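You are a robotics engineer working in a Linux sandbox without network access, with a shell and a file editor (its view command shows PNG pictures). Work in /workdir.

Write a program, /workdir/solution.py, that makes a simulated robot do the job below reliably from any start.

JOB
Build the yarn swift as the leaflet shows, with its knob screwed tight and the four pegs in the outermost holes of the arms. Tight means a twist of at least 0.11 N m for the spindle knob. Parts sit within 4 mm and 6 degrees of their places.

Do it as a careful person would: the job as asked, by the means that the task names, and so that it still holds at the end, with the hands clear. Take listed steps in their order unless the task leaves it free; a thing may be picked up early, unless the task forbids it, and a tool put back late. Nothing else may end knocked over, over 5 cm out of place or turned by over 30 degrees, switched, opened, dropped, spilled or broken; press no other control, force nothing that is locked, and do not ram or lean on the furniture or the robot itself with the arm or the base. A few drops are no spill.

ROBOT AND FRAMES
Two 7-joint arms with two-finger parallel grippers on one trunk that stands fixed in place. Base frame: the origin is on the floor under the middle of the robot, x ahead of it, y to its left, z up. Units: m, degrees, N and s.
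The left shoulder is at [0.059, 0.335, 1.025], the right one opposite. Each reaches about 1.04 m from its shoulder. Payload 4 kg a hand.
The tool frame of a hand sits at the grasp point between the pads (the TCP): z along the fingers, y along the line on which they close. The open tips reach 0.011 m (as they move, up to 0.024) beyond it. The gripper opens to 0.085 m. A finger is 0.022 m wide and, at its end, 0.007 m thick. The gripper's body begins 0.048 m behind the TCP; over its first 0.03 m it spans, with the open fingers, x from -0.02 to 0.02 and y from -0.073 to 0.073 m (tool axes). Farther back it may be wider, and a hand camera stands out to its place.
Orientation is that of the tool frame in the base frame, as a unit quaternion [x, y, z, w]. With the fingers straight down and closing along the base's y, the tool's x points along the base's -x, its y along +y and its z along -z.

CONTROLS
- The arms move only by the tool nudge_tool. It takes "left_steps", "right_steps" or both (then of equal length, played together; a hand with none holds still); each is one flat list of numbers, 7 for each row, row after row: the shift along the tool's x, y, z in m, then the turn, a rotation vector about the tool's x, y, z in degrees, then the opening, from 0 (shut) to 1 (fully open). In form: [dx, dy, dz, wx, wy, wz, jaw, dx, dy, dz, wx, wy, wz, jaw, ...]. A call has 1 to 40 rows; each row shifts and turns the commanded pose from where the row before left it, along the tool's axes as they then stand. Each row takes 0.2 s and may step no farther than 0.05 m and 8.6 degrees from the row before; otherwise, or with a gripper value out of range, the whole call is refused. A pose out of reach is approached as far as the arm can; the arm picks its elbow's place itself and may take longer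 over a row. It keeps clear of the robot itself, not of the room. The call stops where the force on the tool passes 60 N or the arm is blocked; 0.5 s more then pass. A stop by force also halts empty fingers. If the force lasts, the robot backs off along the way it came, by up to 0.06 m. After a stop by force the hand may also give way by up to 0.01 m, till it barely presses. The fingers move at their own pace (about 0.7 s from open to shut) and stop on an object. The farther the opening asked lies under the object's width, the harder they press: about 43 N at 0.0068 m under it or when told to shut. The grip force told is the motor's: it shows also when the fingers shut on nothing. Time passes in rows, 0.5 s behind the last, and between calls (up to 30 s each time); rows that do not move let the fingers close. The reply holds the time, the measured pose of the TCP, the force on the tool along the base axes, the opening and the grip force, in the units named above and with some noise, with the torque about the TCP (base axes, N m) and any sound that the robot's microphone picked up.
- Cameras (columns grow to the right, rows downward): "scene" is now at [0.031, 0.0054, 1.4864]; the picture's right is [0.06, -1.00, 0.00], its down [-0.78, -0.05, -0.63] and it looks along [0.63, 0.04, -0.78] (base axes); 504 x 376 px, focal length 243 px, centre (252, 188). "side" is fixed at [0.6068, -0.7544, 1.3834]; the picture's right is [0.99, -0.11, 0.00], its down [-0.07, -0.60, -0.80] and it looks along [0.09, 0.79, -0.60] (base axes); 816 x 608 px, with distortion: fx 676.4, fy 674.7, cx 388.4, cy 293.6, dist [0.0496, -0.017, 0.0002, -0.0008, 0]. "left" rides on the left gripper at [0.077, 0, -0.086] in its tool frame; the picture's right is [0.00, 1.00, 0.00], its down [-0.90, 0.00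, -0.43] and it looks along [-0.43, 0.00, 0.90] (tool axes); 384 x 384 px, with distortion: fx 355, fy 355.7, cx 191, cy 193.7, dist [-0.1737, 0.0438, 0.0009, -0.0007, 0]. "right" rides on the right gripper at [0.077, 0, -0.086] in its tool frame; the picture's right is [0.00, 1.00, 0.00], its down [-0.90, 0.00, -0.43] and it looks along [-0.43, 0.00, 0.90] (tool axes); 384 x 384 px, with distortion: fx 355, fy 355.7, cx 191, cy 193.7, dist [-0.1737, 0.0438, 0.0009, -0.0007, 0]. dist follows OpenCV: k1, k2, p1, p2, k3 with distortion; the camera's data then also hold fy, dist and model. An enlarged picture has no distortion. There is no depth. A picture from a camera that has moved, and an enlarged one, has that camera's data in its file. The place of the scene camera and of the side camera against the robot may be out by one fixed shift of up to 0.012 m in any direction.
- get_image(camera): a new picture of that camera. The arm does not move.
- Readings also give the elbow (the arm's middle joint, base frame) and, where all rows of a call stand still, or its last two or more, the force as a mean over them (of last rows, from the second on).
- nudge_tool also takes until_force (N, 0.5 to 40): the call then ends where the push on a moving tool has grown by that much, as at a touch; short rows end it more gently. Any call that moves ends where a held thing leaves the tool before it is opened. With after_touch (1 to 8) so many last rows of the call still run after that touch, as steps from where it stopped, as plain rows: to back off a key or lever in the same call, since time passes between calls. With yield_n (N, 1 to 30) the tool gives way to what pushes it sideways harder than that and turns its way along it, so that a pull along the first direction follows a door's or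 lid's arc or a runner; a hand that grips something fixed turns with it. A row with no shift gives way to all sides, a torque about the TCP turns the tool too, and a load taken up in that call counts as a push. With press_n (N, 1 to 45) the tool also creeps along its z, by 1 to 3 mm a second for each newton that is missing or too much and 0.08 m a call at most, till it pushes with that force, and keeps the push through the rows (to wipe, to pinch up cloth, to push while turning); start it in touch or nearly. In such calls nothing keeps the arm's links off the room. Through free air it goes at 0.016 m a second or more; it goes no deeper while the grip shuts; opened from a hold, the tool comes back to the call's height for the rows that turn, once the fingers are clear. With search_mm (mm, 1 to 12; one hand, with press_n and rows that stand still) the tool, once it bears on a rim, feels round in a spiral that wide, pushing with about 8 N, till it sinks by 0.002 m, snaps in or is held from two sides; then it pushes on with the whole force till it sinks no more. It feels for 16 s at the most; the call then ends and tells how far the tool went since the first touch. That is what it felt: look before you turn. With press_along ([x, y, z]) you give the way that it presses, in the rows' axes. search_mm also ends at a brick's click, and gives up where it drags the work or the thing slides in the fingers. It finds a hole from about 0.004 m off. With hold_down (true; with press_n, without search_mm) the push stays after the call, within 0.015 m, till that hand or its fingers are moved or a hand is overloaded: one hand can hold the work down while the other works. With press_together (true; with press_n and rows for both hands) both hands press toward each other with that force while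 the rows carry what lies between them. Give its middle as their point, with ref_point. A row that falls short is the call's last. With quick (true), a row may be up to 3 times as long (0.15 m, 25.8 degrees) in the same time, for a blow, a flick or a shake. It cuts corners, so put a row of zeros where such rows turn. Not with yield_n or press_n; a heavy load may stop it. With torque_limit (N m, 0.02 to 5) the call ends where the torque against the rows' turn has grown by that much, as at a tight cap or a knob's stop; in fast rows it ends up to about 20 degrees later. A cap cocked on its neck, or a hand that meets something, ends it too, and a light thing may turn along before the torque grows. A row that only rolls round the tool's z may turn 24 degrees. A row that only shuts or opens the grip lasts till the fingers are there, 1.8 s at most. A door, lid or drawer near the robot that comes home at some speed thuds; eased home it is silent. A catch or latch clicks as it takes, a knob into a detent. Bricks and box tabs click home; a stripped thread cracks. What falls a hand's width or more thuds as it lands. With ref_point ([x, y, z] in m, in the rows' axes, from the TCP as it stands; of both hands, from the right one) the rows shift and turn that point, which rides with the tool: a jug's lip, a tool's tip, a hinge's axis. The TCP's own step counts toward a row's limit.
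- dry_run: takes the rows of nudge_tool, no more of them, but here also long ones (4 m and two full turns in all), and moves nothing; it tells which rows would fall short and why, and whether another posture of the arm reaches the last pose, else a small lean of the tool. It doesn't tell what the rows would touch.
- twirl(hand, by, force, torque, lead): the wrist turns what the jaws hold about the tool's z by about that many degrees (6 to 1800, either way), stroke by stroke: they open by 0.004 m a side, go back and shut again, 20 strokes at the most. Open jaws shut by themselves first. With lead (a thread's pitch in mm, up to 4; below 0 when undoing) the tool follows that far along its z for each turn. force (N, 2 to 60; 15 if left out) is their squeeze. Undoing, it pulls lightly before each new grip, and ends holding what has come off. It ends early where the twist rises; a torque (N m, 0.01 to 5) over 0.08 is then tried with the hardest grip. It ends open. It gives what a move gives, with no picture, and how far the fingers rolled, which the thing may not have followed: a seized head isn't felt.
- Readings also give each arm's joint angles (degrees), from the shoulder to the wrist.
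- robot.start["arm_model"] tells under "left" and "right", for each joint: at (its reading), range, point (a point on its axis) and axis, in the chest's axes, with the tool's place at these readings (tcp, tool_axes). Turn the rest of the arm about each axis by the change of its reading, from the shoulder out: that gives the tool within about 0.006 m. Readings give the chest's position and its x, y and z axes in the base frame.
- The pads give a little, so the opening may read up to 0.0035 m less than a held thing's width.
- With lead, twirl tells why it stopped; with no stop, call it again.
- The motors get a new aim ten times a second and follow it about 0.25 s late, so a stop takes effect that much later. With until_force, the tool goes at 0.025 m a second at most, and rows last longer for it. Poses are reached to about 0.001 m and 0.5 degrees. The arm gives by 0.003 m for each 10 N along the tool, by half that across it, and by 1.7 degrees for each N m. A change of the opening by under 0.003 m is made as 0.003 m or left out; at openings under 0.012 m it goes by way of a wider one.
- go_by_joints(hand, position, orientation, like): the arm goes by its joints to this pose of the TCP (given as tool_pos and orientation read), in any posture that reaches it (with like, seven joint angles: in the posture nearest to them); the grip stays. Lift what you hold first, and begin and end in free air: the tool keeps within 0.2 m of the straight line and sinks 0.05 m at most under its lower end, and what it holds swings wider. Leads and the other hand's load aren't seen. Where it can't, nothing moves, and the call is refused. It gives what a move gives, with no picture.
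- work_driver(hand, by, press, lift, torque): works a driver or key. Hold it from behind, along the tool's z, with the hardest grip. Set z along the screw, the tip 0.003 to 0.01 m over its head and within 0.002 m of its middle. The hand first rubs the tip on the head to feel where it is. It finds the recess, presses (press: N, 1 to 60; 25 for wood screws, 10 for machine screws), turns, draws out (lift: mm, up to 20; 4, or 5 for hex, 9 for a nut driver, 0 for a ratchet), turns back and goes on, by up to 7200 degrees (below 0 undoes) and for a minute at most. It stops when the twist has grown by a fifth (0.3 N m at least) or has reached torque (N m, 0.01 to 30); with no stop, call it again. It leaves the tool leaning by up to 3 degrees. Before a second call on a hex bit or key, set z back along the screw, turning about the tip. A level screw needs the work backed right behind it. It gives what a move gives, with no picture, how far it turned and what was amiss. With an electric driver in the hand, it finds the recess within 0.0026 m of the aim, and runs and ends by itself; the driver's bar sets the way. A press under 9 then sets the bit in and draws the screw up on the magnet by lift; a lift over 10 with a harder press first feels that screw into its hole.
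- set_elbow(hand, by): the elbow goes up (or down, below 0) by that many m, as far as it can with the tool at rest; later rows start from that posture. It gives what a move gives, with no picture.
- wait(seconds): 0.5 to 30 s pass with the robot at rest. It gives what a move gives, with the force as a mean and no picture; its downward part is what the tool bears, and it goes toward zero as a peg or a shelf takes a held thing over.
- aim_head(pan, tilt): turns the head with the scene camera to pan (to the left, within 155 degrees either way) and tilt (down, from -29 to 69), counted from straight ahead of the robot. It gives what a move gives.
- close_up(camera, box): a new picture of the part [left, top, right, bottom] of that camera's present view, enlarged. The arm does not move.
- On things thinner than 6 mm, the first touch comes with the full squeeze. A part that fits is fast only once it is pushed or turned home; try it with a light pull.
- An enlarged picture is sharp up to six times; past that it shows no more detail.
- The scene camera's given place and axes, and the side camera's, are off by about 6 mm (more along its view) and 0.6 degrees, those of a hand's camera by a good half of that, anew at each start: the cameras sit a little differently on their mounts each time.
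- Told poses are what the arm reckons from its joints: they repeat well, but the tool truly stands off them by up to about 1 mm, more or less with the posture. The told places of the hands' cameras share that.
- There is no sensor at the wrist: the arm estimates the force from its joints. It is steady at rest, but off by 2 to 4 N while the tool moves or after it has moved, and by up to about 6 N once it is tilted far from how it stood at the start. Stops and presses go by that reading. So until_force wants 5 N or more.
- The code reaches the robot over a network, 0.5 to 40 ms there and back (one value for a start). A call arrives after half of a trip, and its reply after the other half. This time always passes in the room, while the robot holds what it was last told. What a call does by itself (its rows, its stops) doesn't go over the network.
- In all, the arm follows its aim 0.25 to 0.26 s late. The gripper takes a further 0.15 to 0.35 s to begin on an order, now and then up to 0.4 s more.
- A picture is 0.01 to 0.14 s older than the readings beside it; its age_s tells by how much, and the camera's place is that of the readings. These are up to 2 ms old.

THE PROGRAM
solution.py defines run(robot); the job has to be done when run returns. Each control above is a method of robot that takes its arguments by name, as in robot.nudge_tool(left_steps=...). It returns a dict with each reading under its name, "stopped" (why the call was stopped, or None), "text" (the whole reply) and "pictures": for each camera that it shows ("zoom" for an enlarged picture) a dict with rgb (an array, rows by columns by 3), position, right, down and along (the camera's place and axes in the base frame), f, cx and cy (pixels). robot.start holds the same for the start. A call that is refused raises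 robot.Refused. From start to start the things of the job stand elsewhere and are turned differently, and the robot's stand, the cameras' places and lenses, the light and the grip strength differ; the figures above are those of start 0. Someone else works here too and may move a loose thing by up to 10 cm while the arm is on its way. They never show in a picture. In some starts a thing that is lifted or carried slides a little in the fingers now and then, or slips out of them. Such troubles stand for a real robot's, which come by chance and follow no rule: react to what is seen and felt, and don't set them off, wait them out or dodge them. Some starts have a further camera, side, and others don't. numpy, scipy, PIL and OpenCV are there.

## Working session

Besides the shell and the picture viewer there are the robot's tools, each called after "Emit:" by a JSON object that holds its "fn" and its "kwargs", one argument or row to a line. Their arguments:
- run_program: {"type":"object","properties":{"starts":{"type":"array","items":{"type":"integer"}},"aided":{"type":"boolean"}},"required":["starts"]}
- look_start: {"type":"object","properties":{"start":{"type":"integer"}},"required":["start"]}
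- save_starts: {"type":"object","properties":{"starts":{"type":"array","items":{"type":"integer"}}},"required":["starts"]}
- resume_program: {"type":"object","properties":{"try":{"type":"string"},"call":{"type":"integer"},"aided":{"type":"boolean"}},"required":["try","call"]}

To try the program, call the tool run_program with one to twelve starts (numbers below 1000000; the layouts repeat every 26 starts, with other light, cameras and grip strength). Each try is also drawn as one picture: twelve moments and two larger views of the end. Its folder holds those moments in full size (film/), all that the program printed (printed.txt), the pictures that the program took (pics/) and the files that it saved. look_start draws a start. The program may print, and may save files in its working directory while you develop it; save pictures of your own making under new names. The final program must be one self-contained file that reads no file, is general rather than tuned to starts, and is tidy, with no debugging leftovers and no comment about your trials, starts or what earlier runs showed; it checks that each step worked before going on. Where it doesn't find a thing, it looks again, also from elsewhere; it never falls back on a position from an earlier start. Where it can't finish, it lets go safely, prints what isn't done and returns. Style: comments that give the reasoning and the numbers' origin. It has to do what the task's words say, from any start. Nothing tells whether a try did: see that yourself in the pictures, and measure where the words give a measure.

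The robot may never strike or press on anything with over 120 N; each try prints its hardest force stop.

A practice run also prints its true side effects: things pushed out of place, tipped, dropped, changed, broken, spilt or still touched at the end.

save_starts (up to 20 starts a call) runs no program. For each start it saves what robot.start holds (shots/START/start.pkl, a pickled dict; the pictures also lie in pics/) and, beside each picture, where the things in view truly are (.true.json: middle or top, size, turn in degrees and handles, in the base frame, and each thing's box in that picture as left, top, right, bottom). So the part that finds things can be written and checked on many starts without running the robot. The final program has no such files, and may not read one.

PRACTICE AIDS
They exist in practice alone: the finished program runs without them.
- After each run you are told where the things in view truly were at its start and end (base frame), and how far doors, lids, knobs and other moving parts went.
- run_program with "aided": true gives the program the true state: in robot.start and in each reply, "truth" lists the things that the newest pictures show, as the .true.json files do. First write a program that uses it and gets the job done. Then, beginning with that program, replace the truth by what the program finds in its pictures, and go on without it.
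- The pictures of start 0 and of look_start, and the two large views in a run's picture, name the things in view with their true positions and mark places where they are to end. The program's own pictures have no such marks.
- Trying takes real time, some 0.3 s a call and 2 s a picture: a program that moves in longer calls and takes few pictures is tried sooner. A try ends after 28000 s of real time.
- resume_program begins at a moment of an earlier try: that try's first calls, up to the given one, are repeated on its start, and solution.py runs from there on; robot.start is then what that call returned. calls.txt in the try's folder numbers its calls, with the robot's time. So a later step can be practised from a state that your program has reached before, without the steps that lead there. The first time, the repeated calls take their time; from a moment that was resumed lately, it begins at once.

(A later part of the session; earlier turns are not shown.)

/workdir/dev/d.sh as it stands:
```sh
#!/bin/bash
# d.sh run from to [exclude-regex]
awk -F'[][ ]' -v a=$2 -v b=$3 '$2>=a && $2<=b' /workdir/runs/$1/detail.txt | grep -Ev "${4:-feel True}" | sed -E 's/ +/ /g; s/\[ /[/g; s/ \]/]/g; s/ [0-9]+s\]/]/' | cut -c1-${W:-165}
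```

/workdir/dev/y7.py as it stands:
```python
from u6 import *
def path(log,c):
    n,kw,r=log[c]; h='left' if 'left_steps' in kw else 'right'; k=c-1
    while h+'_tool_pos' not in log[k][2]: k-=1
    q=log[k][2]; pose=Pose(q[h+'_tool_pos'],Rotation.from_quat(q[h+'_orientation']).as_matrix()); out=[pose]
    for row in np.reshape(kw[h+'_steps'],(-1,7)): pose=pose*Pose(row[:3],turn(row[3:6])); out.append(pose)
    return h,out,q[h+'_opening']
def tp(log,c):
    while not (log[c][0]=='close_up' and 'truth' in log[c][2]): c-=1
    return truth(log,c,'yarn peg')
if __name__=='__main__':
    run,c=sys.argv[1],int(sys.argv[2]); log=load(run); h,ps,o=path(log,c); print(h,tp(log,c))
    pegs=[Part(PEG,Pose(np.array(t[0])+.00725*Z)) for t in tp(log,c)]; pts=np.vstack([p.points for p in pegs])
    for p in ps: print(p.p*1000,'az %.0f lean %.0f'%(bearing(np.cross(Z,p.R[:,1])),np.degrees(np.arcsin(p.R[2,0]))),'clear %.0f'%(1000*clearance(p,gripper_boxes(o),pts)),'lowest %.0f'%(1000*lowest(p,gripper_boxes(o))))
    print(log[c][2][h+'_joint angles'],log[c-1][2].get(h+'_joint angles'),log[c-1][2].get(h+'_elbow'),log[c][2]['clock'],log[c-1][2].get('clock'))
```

```bash
cd /workdir/dev && python3 y7.py 045_start44 1053 | head -24; python3 y7.py 045_start55 786; ./d.sh 045_start55 732 790 "dry:|feel True" | cut -c1-170
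```

```text
right [([0.695, 0.119, 0.848], 59.0, 0), ([0.78, -0.081, 0.846], -38.0, 0), ([0.578, -0.169, 0.848], 17.0, 3), ([0.566, -0.207, 0.748], -58.0, 90)]
[ 586.7 -184.2  927. ] az -60 lean -42 clear 14 lowest 902
[ 586.65 -184.24  948.52] az -60 lean -42 clear 30 lowest 924
[ 586.56 -184.22  969.97] az -60 lean -42 clear 30 lowest 945
[ 586.56 -184.22  969.97] az -60 lean -42 clear 30 lowest 945
[ 583.63 -180.92  969.97] az -56 lean -37 clear 30 lowest 944
[ 580.53 -177.59  969.98] az -52 lean -32 clear 30 lowest 943
[ 577.63 -174.26  969.94] az -47 lean -27 clear 30 lowest 942
[ 574.55 -170.96  969.92] az -42 lean -22 clear 30 lowest 941
[ 571.6  -167.6   969.96] az -37 lean -17 clear 30 lowest 941
[ 568.66 -164.32  969.93] az -32 lean -11 clear 30 lowest 942
[ 565.62 -161.07  969.96] az -28 lean -6 clear 30 lowest 942
[ 562.69 -157.71  969.95] az -23 lean -0 clear 30 lowest 943
[ 559.65 -154.36  969.97] az -18 lean 5 clear 30 lowest 943
[ 556.62 -151.05  969.94] az -13 lean 10 clear 30 lowest 943
[ 553.67 -147.79  969.98] az -9 lean 15 clear 30 lowest 943
[ 550.69 -144.49  969.9 ] az -4 lean 20 clear 30 lowest 943
[ 547.67 -141.16  969.9 ] az -0 lean 25 clear 30 lowest 944
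[ 547.67 -141.16  969.9 ] az -0 lean 25 clear 30 lowest 944
[ 547.67 -141.16  969.9 ] az -0 lean 25 clear 30 lowest 944
[ 547.67 -141.16  969.9 ] az -0 lean 25 clear 30 lowest 944
[ 547.67 -141.16  969.9 ] az -0 lean 25 clear 30 lowest 944
[36.6, 19.4, 12.0, 103.9, 11.3, 34.9, -33.9] [-1.0, 53.5, 5.8, 58.9, -38.5, 94.8, -48.1] [0.399, -0.341, 1.2739] 1581.0 1576.4
left [([0.749, 0.067, 0.852], -45.0, 10), ([0.799, 0.005, 0.748], -10.0, 90), ([0.777, -0.024, 0.748], -10.0, 90), ([0.786, -0.255, 0.792], -90.0, 0)]
[572.  -80.9 877.8] az 41 lean 10 clear 30 lowest 855
[572.  -80.9 877.8] az 41 lean 10 clear 30 lowest 855
[572.  -80.9 877.8] az 41 lean 10 clear 30 lowest 855
[572.65 -46.52 877.92] az 38 lean 11 clear 30 lowest 855
[573.27 -12.19 878.09] az 35 lean 12 clear 30 lowest 855
[573.88  22.18 878.24] az 32 lean 13 clear 30 lowest 855
[574.38  56.54 878.39] az 29 lean 14 clear 30 lowest 854
[575.03  90.86 878.5 ] az 26 lean 15 clear 30 lowest 854
[575.69 125.24 878.64] az 23 lean 17 clear 30 lowest 854
[576.3  159.65 878.78] az 20 lean 18 clear 30 lowest 854
[576.87 193.99 878.96] az 17 lean 19 clear 30 lowest 855
[577.51 228.35 879.05] az 14 lean 20 clear 30 lowest 855
[578.09 262.68 879.17] az 11 lean 21 clear 30 lowest 855
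[578.71 296.99 879.38] az 9 lean 22 clear 30 lowest 855
[579.38 331.39 879.49] az 6 lean 23 clear 30 lowest 855
[579.93 365.71 879.6 ] az 3 lean 24 clear 30 lowest 856
[580.55 400.09 879.77] az -0 lean 25 clear 30 lowest 856
[580.55 400.09 879.77] az -0 lean 25 clear 30 lowest 856
[580.49 399.93 910.2 ] az -0 lean 25 clear 30 lowest 886
[580.56 399.88 940.57] az -0 lean 25 clear 30 lowest 916
[580.5  399.73 970.99] az -0 lean 25 clear 30 lowest 947
[ 580.57  399.58 1001.37] az -0 lean 25 clear 30 lowest 977
[ 580.51  399.43 1031.79] az -0 lean 25 clear 30 lowest 1008
[ 580.51  399.43 1031.79] az -0 lean 25 clear 30 lowest 1008
[ 580.51  399.43 1031.79] az -0 lean 25 clear 30 lowest 1008
[-22.4, 15.5, -15.5, 97.6, 1.0, 42.9, 7.4] [49.7, 55.6, 17.1, 50.3, -4.1, 73.9, -79.4] [0.289, 0.068, 1.261] 1184.7 1179.4
[732] put down peg [803.4 -79.2 793.] tilt 12.2 q 1.00 | err [0.4 1.8 -0.3] tilt 12
[732] ## TOPPLED [0.8 -0.08 0.79]
[732] ## peg: toppled
[738] stock peg785,-255 peg796,-1/90
[743] swift spindle foot [631.3 -29.3 752.] tilt 0.0 q 1.00 yaw 90.8 | err [-1.7 0.7 -0.] tilt 0 yaw -89.0 arm [631.3 -29.3 809.] tilt 0.0 q 1.00 yaw -139.4 | err [-
[753] inspect peg [748.3 65.3 859.8] tilt 9.5 q 0.98 | err [-0.7 -1.7 0.6] tilt 10
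[753] == confirm peg False
[763] inspect peg [728.9 -146.8 857.4] tilt 1.0 q 0.00 | err [-57.1 108.2 58.2] tilt 0
[763] == confirm peg False
[765] plan arm [631.3 -29.3 809.] tilt 0.0 q 1.00 yaw -49.4 | err [-1.7 -0.3 0.] tilt 0 yaw 41.0 ('left', -49, 10, np.float64(0.05), '->', -49, 10)
[774] plan arm [632.3 -28.7 809.] tilt 0.0 q 0.97 yaw -49.3 | err [-0.7 0.3 0.] tilt 0 yaw 41.0 ('left', -49, 10, np.float64(0.05), '->', -49, 10)
[783] turned arms 90
[786] SOUND thud, thud
```

```bash
cd /workdir; ls; wc -l src/*; ls runs | tail -30; cat dev/build.sh
```

```text
dev
pics
runs
shots
solution.py
src
start0
tab.py
  353 src/a_parts.py
  316 src/b_vision.py
  208 src/c_hand.py
  190 src/d_table.py
  511 src/e_handler.py
  370 src/f_builder.py
 1948 total
043_start30
043_start31
043_start32
043_start33
043_start34
043_start35
043_start36
043_start37
044_start32
044_start38
044_start39
044_start40
044_start41
044_start44
044_start45
044_start46
044_start47
044_start48
045_start38
045_start39
045_start44
045_start48
045_start49
045_start50
045_start51
045_start52
045_start53
045_start54
045_start55
045_start56
#!/bin/bash
cd /workdir; cat src/[a-z]_*.py > dev/sol.py
if [ -n "$1" ]; then cat dev/sol.py "$@" > solution.py; else cp dev/sol.py solution.py; fi
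```

```bash
cd /workdir; cat src/a_parts.py src/c_hand.py
```

```text
"""Builds the yarn swift in the order of its leaflet.

Spindle foot, cross foot, spacer, washer, arm with its notch up, arm with its notch down, washer,
knob, four pegs. Every part goes through the same round: find it by its colour from above, fit a
model of its edges to closer pictures, grip it where the hand has room, measure how it lies in the
fingers, and measure its place on the swift with the same camera, so that the camera's errors
cancel. Lengths are in metres and angles in degrees.
"""
import functools
import itertools

import cv2
import numpy as np
from scipy.spatial.transform import Rotation

X, Y, Z = np.eye(3)
TABLE = 0.74    # the height of the table top, measured by touch
BOARD = 0.006    # thickness of the two boards that the parts are laid out on


class Trouble(Exception):
    """A step did not work out; it may be tried again."""


class FellShort(Trouble):
    """An arm has come to the end of a joint's range on its way."""


# ---------------------------------------------------------------------------------- geometry

def turn(vector):
    return Rotation.from_rotvec(vector, degrees=True).as_matrix()


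def turn_vector(matrix):
    return Rotation.from_matrix(matrix).as_rotvec(degrees=True)


def norm(vectors):
    return np.linalg.norm(vectors, axis=-1)


def unit(vectors):
    return vectors / (norm(vectors)[..., None] + 1e-12)


def wrap(angle, period):
    return (angle + period / 2) % period - period / 2


def bearing(vector):
    return np.degrees(np.arctan2(vector[1], vector[0]))


def heading(angle):
    return turn(angle * Z) @ X


def between(a, b):
    """The shortest turn that takes direction a to direction b."""
    axis = np.cross(a, b)
    return turn(unit(axis) * np.degrees(np.arctan2(norm(axis), a @ b)))


def tool_axes(azimuth, lean):
    """Fingers down, the camera's side facing azimuth, the fingertips leaning that way by lean."""
    return turn(azimuth * Z) @ turn(-lean * Y) @ np.diag([1.0, -1.0, -1.0])


class Pose:
    """A place p and axes R (as columns)."""

    def __init__(self, p, R=np.eye(3)):
        self.p, self.R = np.array(p, float), R

    def __mul__(self, other):
        return Pose(self.outer(other.p), self.R @ other.R)

    def inverse(self):
        return Pose(-self.p @ self.R, self.R.T)

    def outer(self, points):
        return np.asarray(points) @ self.R.T + self.p

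    def inner(self, points):
        return (np.asarray(points) - self.p) @ self.R

    def shifted(self, by):
        return Pose(self.p + by, self.R)

    def turned(self, matrix, about):
        return Pose(about + matrix @ (self.p - about), matrix @ self.R)


def blend(a, b, share):
    """The pose part of the way from a to b."""
    return Pose(a.p + share * (b.p - a.p), a.R @ turn(share * turn_vector(a.R.T @ b.R)))


def lattice(low, high, pitch):
    axes = [np.linspace(a, b, int(np.ceil((b - a) / pitch)) + 1) for a, b in zip(low, high)]
    return np.stack(np.meshgrid(*axes, indexing='ij'), -1).reshape(-1, len(axes))


# ------------------------------------------------------------------------------ edge models
# An edge sample is a row: point (3), tangent (3), whether it shows (0 or 1), and which side is
# the brighter one (+1 or -1, or 0 where that depends on the background).

def line(a, b, count, shows=True, side=0):
    a, b = np.array(a, float), np.array(b, float)
    points = a + (np.arange(count)[:, None] + 0.5) / count * (b - a)
    return np.column_stack([points, np.tile([*unit(b - a), shows, side], (count, 1))])


def spokes(count):
    angles = (np.arange(count) + 0.5) * 2 * np.pi / count
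    return np.column_stack([np.cos(angles), np.sin(angles), np.zeros(count)])


def circle(centre, radius, count, shows=True):
    out = spokes(count)
    return np.column_stack([centre + radius * out, np.cross(Z, out), np.ones(count) * shows,
                            np.zeros(count)])


def rim(eye, height, up, radius, fillet, count):
    """The rim at the upper (up = 1) or lower end of a cylinder round the z axis.

    A sharp rim shows unless both of its faces look away. A rounded one shows only as an outline,
    which lies one fillet radius off the fillet's centre line, square to the line of sight.
    """
    out = spokes(count)
    edges = circle((height - up * fillet) * Z, radius - fillet, count)
    sight = eye - edges[:, :3]
    cap, wall = up * sight[:, 2] > 0, (sight * out).sum(1) > fillet
    edges[:, 6] = cap != wall if fillet else cap | wall
    across = unit(np.cross(edges[:, 3:6], sight))
    edges[:, :3] += fillet * across * np.sign(across @ (up * Z) + (across * out).sum(1))[:, None]
    return edges


def bore(eye, x, low, high, radius, count):
    """Both mouths of a hole along z; the far one as far as it shows through the near one."""
    near, far = (high, low) if eye[2] > low else (low, high)
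    mouth, back = circle([x, 0, near], radius, count), circle([x, 0, far], radius, count)
    through = back[:, :3] + (eye - back[:, :3]) * (near - far) / (eye[2] - far)
    back[:, 6] = norm(through[:, :2] - [x, 0]) < radius
    mouth[:, 6] = not low < eye[2] < high
    return np.vstack([mouth, back])


def flanks(eye, low, high, radius, count):
    """The two straight outlines of a cylinder round the z axis."""
    distance = max(norm(eye[:2]), radius)
    half = np.degrees(np.arccos(radius / distance))
    feet = [radius * heading(bearing(eye) + s * half) for s in (1, -1)]
    return np.vstack([line(f + low * Z, f + high * Z, count, half > 20) for f in feet])


def placed(edges, pose):
    return np.column_stack([pose.outer(edges[:, :3]), edges[:, 3:6] @ pose.R.T, edges[:, 6:]])


# ------------------------------------------------------------------------------------ parts
# The sizes are those of the kit, measured in close pictures and by the gripper's opening.

class Bar:
    """A wooden bar: x along it, z toward the open side of the half lap in its middle."""
    tenon = 0.0

    def __init__(self, name, colour, length, width, height, holes=()):
        self.name, self.colour, self.holes = name, colour, holes
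        self.length, self.width, self.height = length, width, height
        self.half = np.array([length, width, height]) / 2
        self.body = lattice(-self.half, self.half, 0.006)

    def edges(self, eye):
        a, b, c = self.half
        up = 1 if eye[2] > 0 else -1
        edges = []
        for s in (1, -1):
            # Where a side face is in sight, the outline is that face's far edge.
            level = -up if s * eye[1] > b else up
            for end in (1, -1):
                edges.append(line([end * (b + 0.002), s * b, level * c],
                                  [end * (a - 0.002), s * b, level * c], int(a / 0.005)))
            middle = min(level * c, 0)
            edges.append(line([0.003 - b, s * b, middle], [b - 0.003, s * b, middle], 6))
            level = -up if s * eye[0] > a else up
            edges.append(line([s * a, 0.003 - b, level * c], [s * a, b - 0.003, level * c], 10))
            # The lap's shoulder, or the seam behind it: both are darker toward the middle.
            lap = s * (b + 0.0005)
            edges.append(line([lap, 0.003 - b, up * c], [lap, b - 0.003, up * c], 10 + 4 * up,
                              side=-s * up))
        for x in self.holes:    # a peg's hole of 10 mm, or the spindle's of 9.4 mm in the lap
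            edges.append(bore(eye, x, -c, c, 0.005, 16) if x else bore(eye, x, -c, 0, 0.0047, 32))
        return np.vstack(edges)


class Round:
    """A turned part: z along its axis, upward as it is built in."""

    def __init__(self, name, colour, width, height, bore=0.0, fillet=0.0, tenon=0.0):
        self.name, self.colour, self.width, self.height = name, colour, width, height
        self.bore, self.fillet, self.tenon = bore, fillet, tenon
        self.half = np.array([width, width, height]) / 2
        levels = lattice([-height / 2], [height / 2], 0.006) * Z
        disc = np.vstack([spokes(20), spokes(8) / 2, 0 * Z]) * width / 2
        self.body = (levels[:, None] + disc).reshape(-1, 3)

    def edges(self, eye):
        radius, _, c = self.half
        edges = [rim(eye, c, 1, radius, self.fillet, 48), rim(eye, -c, -1, radius, 0, 48),
                 flanks(eye, -c, c - self.fillet, radius, int(self.height / 0.004))]
        if self.bore:    # its mouths are chamfered by 0.6 mm
            edges += [bore(eye, 0, 0.0006 - c, c - 0.0006, self.bore, 20),
                      circle(np.sign(eye[2]) * c * Z, self.bore + 0.0006, 20, abs(eye[2]) > c)]
        if self.tenon:    # from steeply above, the shoulder hides it
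            edges.append(flanks(eye, 0.002 - c - self.tenon, -c - 0.004, 0.0045, 12))
            edges[-1][:, 6] *= eye[2] < 0.8 * norm(eye[:2])
        return np.vstack(edges)


class Tip:
    """The spindle's end: a flat of 6.2 mm, chamfered out to the 8 mm thread."""

    @staticmethod
    def edges(eye):
        return np.vstack([circle(0 * Z, 0.0031, 32), rim(eye, -0.002, 1, 0.004, 0.0002, 32)])


class Mouth:
    """The hole in the knob's underside."""

    @staticmethod
    def edges(_):
        return circle(0 * Z, 0.0046, 32)


FOOT = Bar('spindle foot', 'dark wood', 0.26, 0.036, 0.024)
CROSS = Bar('cross foot', 'dark wood', 0.26, 0.036, 0.024, holes=(0,))
ARM = Bar('arm', 'light wood', 0.34, 0.030, 0.018,
          holes=(0, 0.095, -0.095, 0.125, -0.125, 0.155, -0.155))
RACK = Bar('peg rack', 'light wood', 0.21, 0.030, 0.017)
UNSEEN = Bar('whatever a fingertip has met', None, 0.022, 0.007, 0.002)
SPACER = Round('spacer', 'dark wood', 0.034, 0.030, bore=0.0046)
WASHER = Round('washer', 'white', 0.032, 0.006, bore=0.0046)
KNOB = Round('knob', 'black', 0.030, 0.022, fillet=0.004)
PEG = Round('peg', 'purple', 0.016, 0.0755, fillet=0.0025, tenon=0.0145)
SPINDLE = 0.086    # the spindle's tip over the middle of its foot
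KIT = {FOOT: 1, CROSS: 1, ARM: 2, SPACER: 1, WASHER: 2, KNOB: 1, PEG: 4}
FOOT.body = np.vstack([FOOT.body, lattice([-0.003, -0.003, 0], [0.003, 0.003, SPINDLE], 0.006)])
PEG.body = np.vstack([PEG.body, lattice([-0.003, -0.003, -0.052], [0.003, 0.003, -0.041], 0.006)])


class Part:
    """A part as last seen. Its trust is the share of its edges that the picture bore out."""

    def __init__(self, kind, pose, trust=1.0):
        self.kind, self.pose, self.trust = kind, pose, trust

    @property
    def points(self):
        return self.pose.outer(self.kind.body)

    @property
    def yaw(self):
        return bearing(self.pose.R[:, 0])

    @property
    def flipped(self):
        return isinstance(self.kind, Bar) and self.pose.R[2, 2] < 0

    @property
    def tilt(self):
        return np.degrees(np.arccos(min(abs(self.pose.R[2, 2]), 1)))

    @property
    def girth(self):
        """Of a part given in the tool frame: how far it keeps the fingers apart."""
        return self.kind.height if abs(self.pose.R[1, 2]) > 0.7 else self.kind.width

    def gap(self, other):
        return norm(self.points[:, None] - other.points).min()

    def levelled(self):
        """The same, standing or lying level if it is within the error of measuring from that."""
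        axis = self.pose.R[:, 2]
        level = between(axis, unit(axis * (Z if self.tilt < 45 else X + Y)))
        slight = norm(turn_vector(level)) < min(6, np.degrees(0.003 / self.kind.half.max()))
        return Part(self.kind, self.pose.turned(level, self.pose.p), self.trust) if slight else self


# ---------------------------------------------------------------------------------- gripper

CAMERA = Pose([0.077, 0, -0.086], turn(-25.5 * Y) @ turn(90 * Z))    # as stated, in the tool frame
WIDEST = 0.085
LET_GO = 0.016    # by how much the fingers open to let go of a part


def reach(opening):
    """How far the fingertips stand out beyond the TCP. They swing on links of 57 mm."""
    return 0.024 - 0.0572 + np.sqrt(0.0572 ** 2 - (opening / 2 - 0.006) ** 2)


def finger_boxes(opening):
    """Pad, its backing and the links of both fingers, as (low corner, high corner)."""
    w, e = opening / 2, reach(opening)
    one = np.array([[[-0.011, w, e - 0.0375], [0.011, w + 0.007, e]],
                    [[-0.011, w + 0.004, e - 0.0375], [0.011, w + 0.014, e - 0.009]],
                    [[-0.02, w, e - 0.075], [0.02, w + 0.031, e - 0.036]]])
    return np.vstack([one, np.sort(one * [1, -1, 1], axis=1)])


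# The gripper's body, the wrist with the box on its back, and the camera.
BODY_BOXES = np.array([[[-0.02, -0.073, -0.078], [0.02, 0.073, -0.048]],
                       [[-0.04, -0.066, -0.10], [0.04, 0.066, -0.07]],
                       [[-0.065, -0.05, -0.30], [0.06, 0.05, -0.10]],
                       [[0.05, -0.024, -0.125], [0.10, 0.024, -0.075]]])


def gripper_boxes(*openings):
    return np.vstack([*map(finger_boxes, openings), BODY_BOXES])


def lowest(tool, boxes):
    """The height of the lowest corner of boxes that ride on the tool."""
    return tool.p[2] + (boxes * tool.R[2]).min(1).sum(1).min()


def clearance(frame, boxes, points):
    """How near boxes that ride on a frame come to the points."""
    q = frame.inner(points)
    q = q[norm(q - q.clip(boxes.min((0, 1)), boxes.max((0, 1)))) < 0.03]
    return norm(q - q.clip(boxes[:, :1], boxes[:, 1:])).min(initial=0.03)


def pad_edges(opening):
    """What the hand's own camera sees of the pads: the grey side of each, and its far outline."""
    e = reach(opening)
    root, tip = e - 0.0375, e - 0.0037    # the rounded corners hide the last 3.7 mm
    edges = []
    for s in (1, -1):
        face, inner, outer = s * (opening / 2 + np.array([0, 0.00155, 0.0066]))
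        a, b = inner + s * 0.0008, outer - s * 0.0008
        edges += [line([0.011, inner, e - 0.007], [0.011, inner, root + 0.002], 20, side=s),
                  line([0.011, outer, e - 0.02], [0.011, outer, root + 0.004], 10, side=-s),
                  line([0.011, a, tip], [0.011, b, tip], 12),
                  line([0.011, a, root], [0.011, b, root], 8, side=s),
                  line([-0.011, face, e - 0.007], [-0.011, face, root + 0.001], 20, side=-s),
                  line([-0.011, face + s * 0.0005, root], [-0.011, face + s * 0.003, root], 8,
                       side=-s)]
    return np.vstack(edges)


# ------------------------------------------------------------------------------------ hands

ELBOW_UP = (0, 20, 0, 100, 0, 35, 0)    # joint angles that leave room to both sides of the working pose


class Hand:
    """One arm: its readings, its aim, its camera and what it holds.

    The arm rounds its aim to whole millimetres and half degrees, and rows to 0.1 mm and 0.1
    degrees. So the aim is kept track of here, row by row, and moves end on the millimetre grid.
    """

    def __init__(self, robot, name):
        self.robot, self.name = robot, name
        self.side = 1 if name == 'left' else -1
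        chest = Pose(robot.start['chest position'], np.transpose(robot.start['chest axes']))
        model = robot.start['arm_model'][name]
        shoulder, elbow, wrist = np.array(model['point'])[[1, 3, 5]]
        self.shoulder = chest.outer(shoulder)
        self.upper, self.lower = norm(elbow - shoulder), norm(wrist - elbow)
        self.wrist = -norm(model['tcp'] - wrist) * Z
        self.home = Pose([0.58, self.side * 0.4, TABLE + 0.29], tool_axes(0, 25))
        self.lens = robot.start['pictures'][name]
        self.mount, self.white, self.held, self.jaw = CAMERA, None, None, 1.0
        self.exact = False    # whether the aim is known exactly; a stop blurs it by about 0.1 degrees
        self.read(robot.start)

    def read(self, reply):
        """Takes in a reply. After a stop the arm's aim is the pose that it has reached."""
        def reading(key):
            return np.array(reply[f'{self.name}_{key}'])

        self.pose = Pose(reading('tool_pos'), Rotation.from_quat(reading('orientation')).as_matrix())
        self.opening, self.joints = float(reading('opening')), reading('joint angles')
        self.stopped = reply.get('stopped')
        self.aim = self.pose
        if self.held and self.opening < self.held.girth - 0.004:
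            self.held = None
            raise Trouble('it slipped out of the fingers')

    def call(self, control, **arguments):
        try:
            return getattr(self.robot, control)(**arguments)
        except self.robot.Refused as refusal:
            raise Trouble(f'{control} was refused: {refusal}') from None

    def swing(self, goal, like):
        """Goes to a pose by the joints, which also sets the aim exactly. If the arm won't, rows still do."""
        goal = Pose(goal.p.round(3), goal.R)
        try:
            reply = self.call('go_by_joints', hand=self.name, position=goal.p.tolist(),
                              orientation=Rotation.from_matrix(goal.R).as_quat().tolist(),
                              like=[float(angle) for angle in like])
        except Trouble:
            return
        self.read(reply)
        if self.stopped:
            raise Trouble(self.stopped)
        self.aim, self.exact = goal, True

    def rows(self, way, step, most_turn):
        """The rows that lead through some poses, each with the aim after it."""
        rows, aim = [], self.aim
        for goal in way:
            begin, goal = aim, Pose(goal.p.round(3), goal.R)
            angle = norm(turn_vector(begin.R.T @ goal.R))
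            count = int(max(norm(goal.p - begin.p) / step, angle / most_turn)) + 1
            for i in range(count):
                change = aim.inverse() * blend(begin, goal, (i + 1) / count)
                shift, roll = change.p.round(4), turn_vector(change.R).round(1)
                aim = aim * Pose(shift, turn(roll))
                rows.append(([*shift, *roll, self.jaw], aim))
        return rows

    def steps(self, rows):
        return {f'{self.name}_steps': [float(value) for row, _ in rows for value in row]}

    def move(self, *way, step=0.035, **options):
        """Goes through some poses and comes to rest. With options, tells whether nothing stopped it."""
        rows, begin = self.rows([*way, way[-1], way[-1]], step, 7), self.aim.p
        for first in range(0, len(rows), 40):
            batch = rows[first:first + 40]
            self.exact, exact = False, self.exact
            self.read(self.call('nudge_tool', **self.steps(batch), **options))
            if self.stopped and options:
                return False
            if self.stopped:
                raise Trouble(self.stopped)
            miss = self.pose.inverse() * batch[-1][1]
            if norm(miss.p) > 0.008 or norm(turn_vector(miss.R)) > 4:
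                raise FellShort(f'the {self.name} hand fell short of its aim')
            self.aim = batch[-1][1]
            self.exact = exact and norm(self.aim.p - begin) < 0.1    # 0.3 degrees of doubt make 0.5 mm
        return True

    def feel(self, goal, step=0.004):
        """Moves till it is there or touches something. The force reading is out by up to 4 N."""
        return self.move(goal, step=step, until_force=6)

    def search(self):
        """Feels round under a light push till what is held sinks, and follows it till it bears again."""
        self.exact = False
        self.read(self.call('nudge_tool', **self.steps([([0] * 7, self.aim)] * 2), press_n=4, search_mm=2,
                            press_along=(-Z @ self.pose.R).tolist()))

    def rise(self, by):
        self.move(self.aim.shifted(by * Z), step=0.02)

    def back_out(self):
        """Lifts a part off the swift slowly: an arm that rocks back with a jerk throws its pegs out."""
        self.move(self.aim.shifted(0.02 * Z), step=0.002)

    def grip(self, opening):
        self.jaw = min(opening / WIDEST, 1.0)
        aim = self.aim
        self.read(self.call('nudge_tool', **self.steps([([0] * 6 + [self.jaw], aim)])))
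        if self.stopped:
            self.exact = False
        else:
            self.aim = aim

    def clamp(self, girth, opening=0.0):
        self.grip(opening)
        if abs(self.opening - girth) > 0.003:
            raise Trouble('the fingers did not close on it')

    def let_go(self, girth):
        self.held = None
        self.grip(girth + LET_GO)
        self.rise(0.05)

    def twirl(self, **options):
        self.held, self.exact = None, False
        self.read(self.call('twirl', hand=self.name, **options))
        self.jaw = min(self.opening / WIDEST, 1.0)

    def strain(self, tool):
        """How awkward a pose is: 0 when easy, infinite when it or the air just over it is out of reach.
        The wrist bends by 117 degrees at most, and rolls by 175, part of which the arm's own turn uses up.
        The elbow's 145 degrees keep it 0.25 m from the shoulder. With one finger much lower than the
        other, the hand cannot come straight down on a part. Far across, it would meet the other hand."""
        wrist = tool.outer(self.wrist)
        if min(self.side * tool.p[1], self.side * wrist[1]) < 0.18 - abs(self.home.p[1]):
            return np.inf
        span = wrist + 0.04 * Z - self.shoulder
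        stretch = norm(span) / (self.upper + self.lower)
        azimuth, slope = abs(bearing(np.cross(Z, tool.R[:, 1]))), abs(tool.R[2, 1])
        if stretch > 0.98 or norm(span[:2]) < 0.27 or azimuth > 100 or slope > 0.55:
            return np.inf
        sag = np.arccos((span @ span + self.lower ** 2 - self.upper ** 2) / (2 * norm(span) * self.lower))
        forearm = np.cos(sag) * unit(span) + np.sin(sag) * unit(np.cross(span, np.cross(span, Z)))
        if forearm @ tool.R[:, 2] < np.cos(np.radians(112)):
            return np.inf
        return 30 * max(stretch - 0.9, 0) + azimuth / 90 + 12 * slope

    def can_reach(self, *way):
        reply = self.call('dry_run', **self.steps(self.rows(way, 1.0, 120)))
        return 'every row is in reach' in reply['text']

    def picture(self, box):
        picture = self.call('close_up', camera=self.name, box=[int(v) for v in box])['pictures']['zoom']
        return View(picture, self.pose, self.mount, self.opening, self.held)

    def look(self, points=None, margin=0.012):
        """A view of everything, or enlarged round some points. Past six times it gains nothing."""
        full = len(self.lens['rgb'])
        if points is None:
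            return self.picture([0, 0, full, full])
        q = (self.pose * self.mount).inner(points).reshape(-1, 3)
        flat = (q[:, :2] / q[:, 2:].clip(0.01)).clip(-0.7, 0.7)
        pixels = self.lens['f'] * flat * (1 + self.lens['dist'][0] * norm(flat)[:, None] ** 2)
        pixels = (pixels + [self.lens['cx'], self.lens['cy']]).clip(0, full)
        size = np.ptp(pixels, axis=0).max() + 2 * margin * self.lens['f'] / q[:, 2].mean()
        size = int(np.clip(size, full / 6, full))
        left, top = ((pixels.min(0) + pixels.max(0) - size) / 2).clip(0, full - size).astype(int)
        return self.picture([left, top, left + size, top + size])

    def calibrate(self):
        """Finds the camera's true place on the hand from the pads at two openings."""
        self.mount, views = CAMERA, []
        for opening in (0.05, 0.02):
            self.grip(opening)
            views.append(self.picture(np.array([1, 2, 5, 6]) * len(self.lens['rgb']) / 6))
        self.grip(WIDEST)
        self.mount, support = fit_mount(views)
        return support > 0.7

    def check_hold(self, *earlier, insist=True):
        """Measures how the held part lies in the fingers. The pads leave it free only to slide
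        between them and to turn about the line on which they close. Returns the view."""
        view = self.look(self.pose.outer(self.held.points), 0.008)
        pitch = 1.5 if self.held.kind is WASHER else 4    # a washer's pitch hardly shows from above
        best = Part(self.held.kind, self.held.pose, 0.0)
        for views, slack in (([view, *earlier], 1), ([view], 1), ([view], 3)):
            held = fit_part(views, self.held, np.array([2, 0.3, 2]) * slack / 1000,
                            [0.3, pitch * slack, 0.3], pivot=0 * Z, held=True)
            if held.trust > best.trust + 0.1:
                best = held
            if best.trust > 0.6:
                break
        # In front of wood of its own colour, a foot shows only about half of its edges.
        if best.trust > (0.45 if insist else 0.6):
            self.held = best
        elif insist:
            raise Trouble('it does not lie in the fingers as it should')
        return view
```

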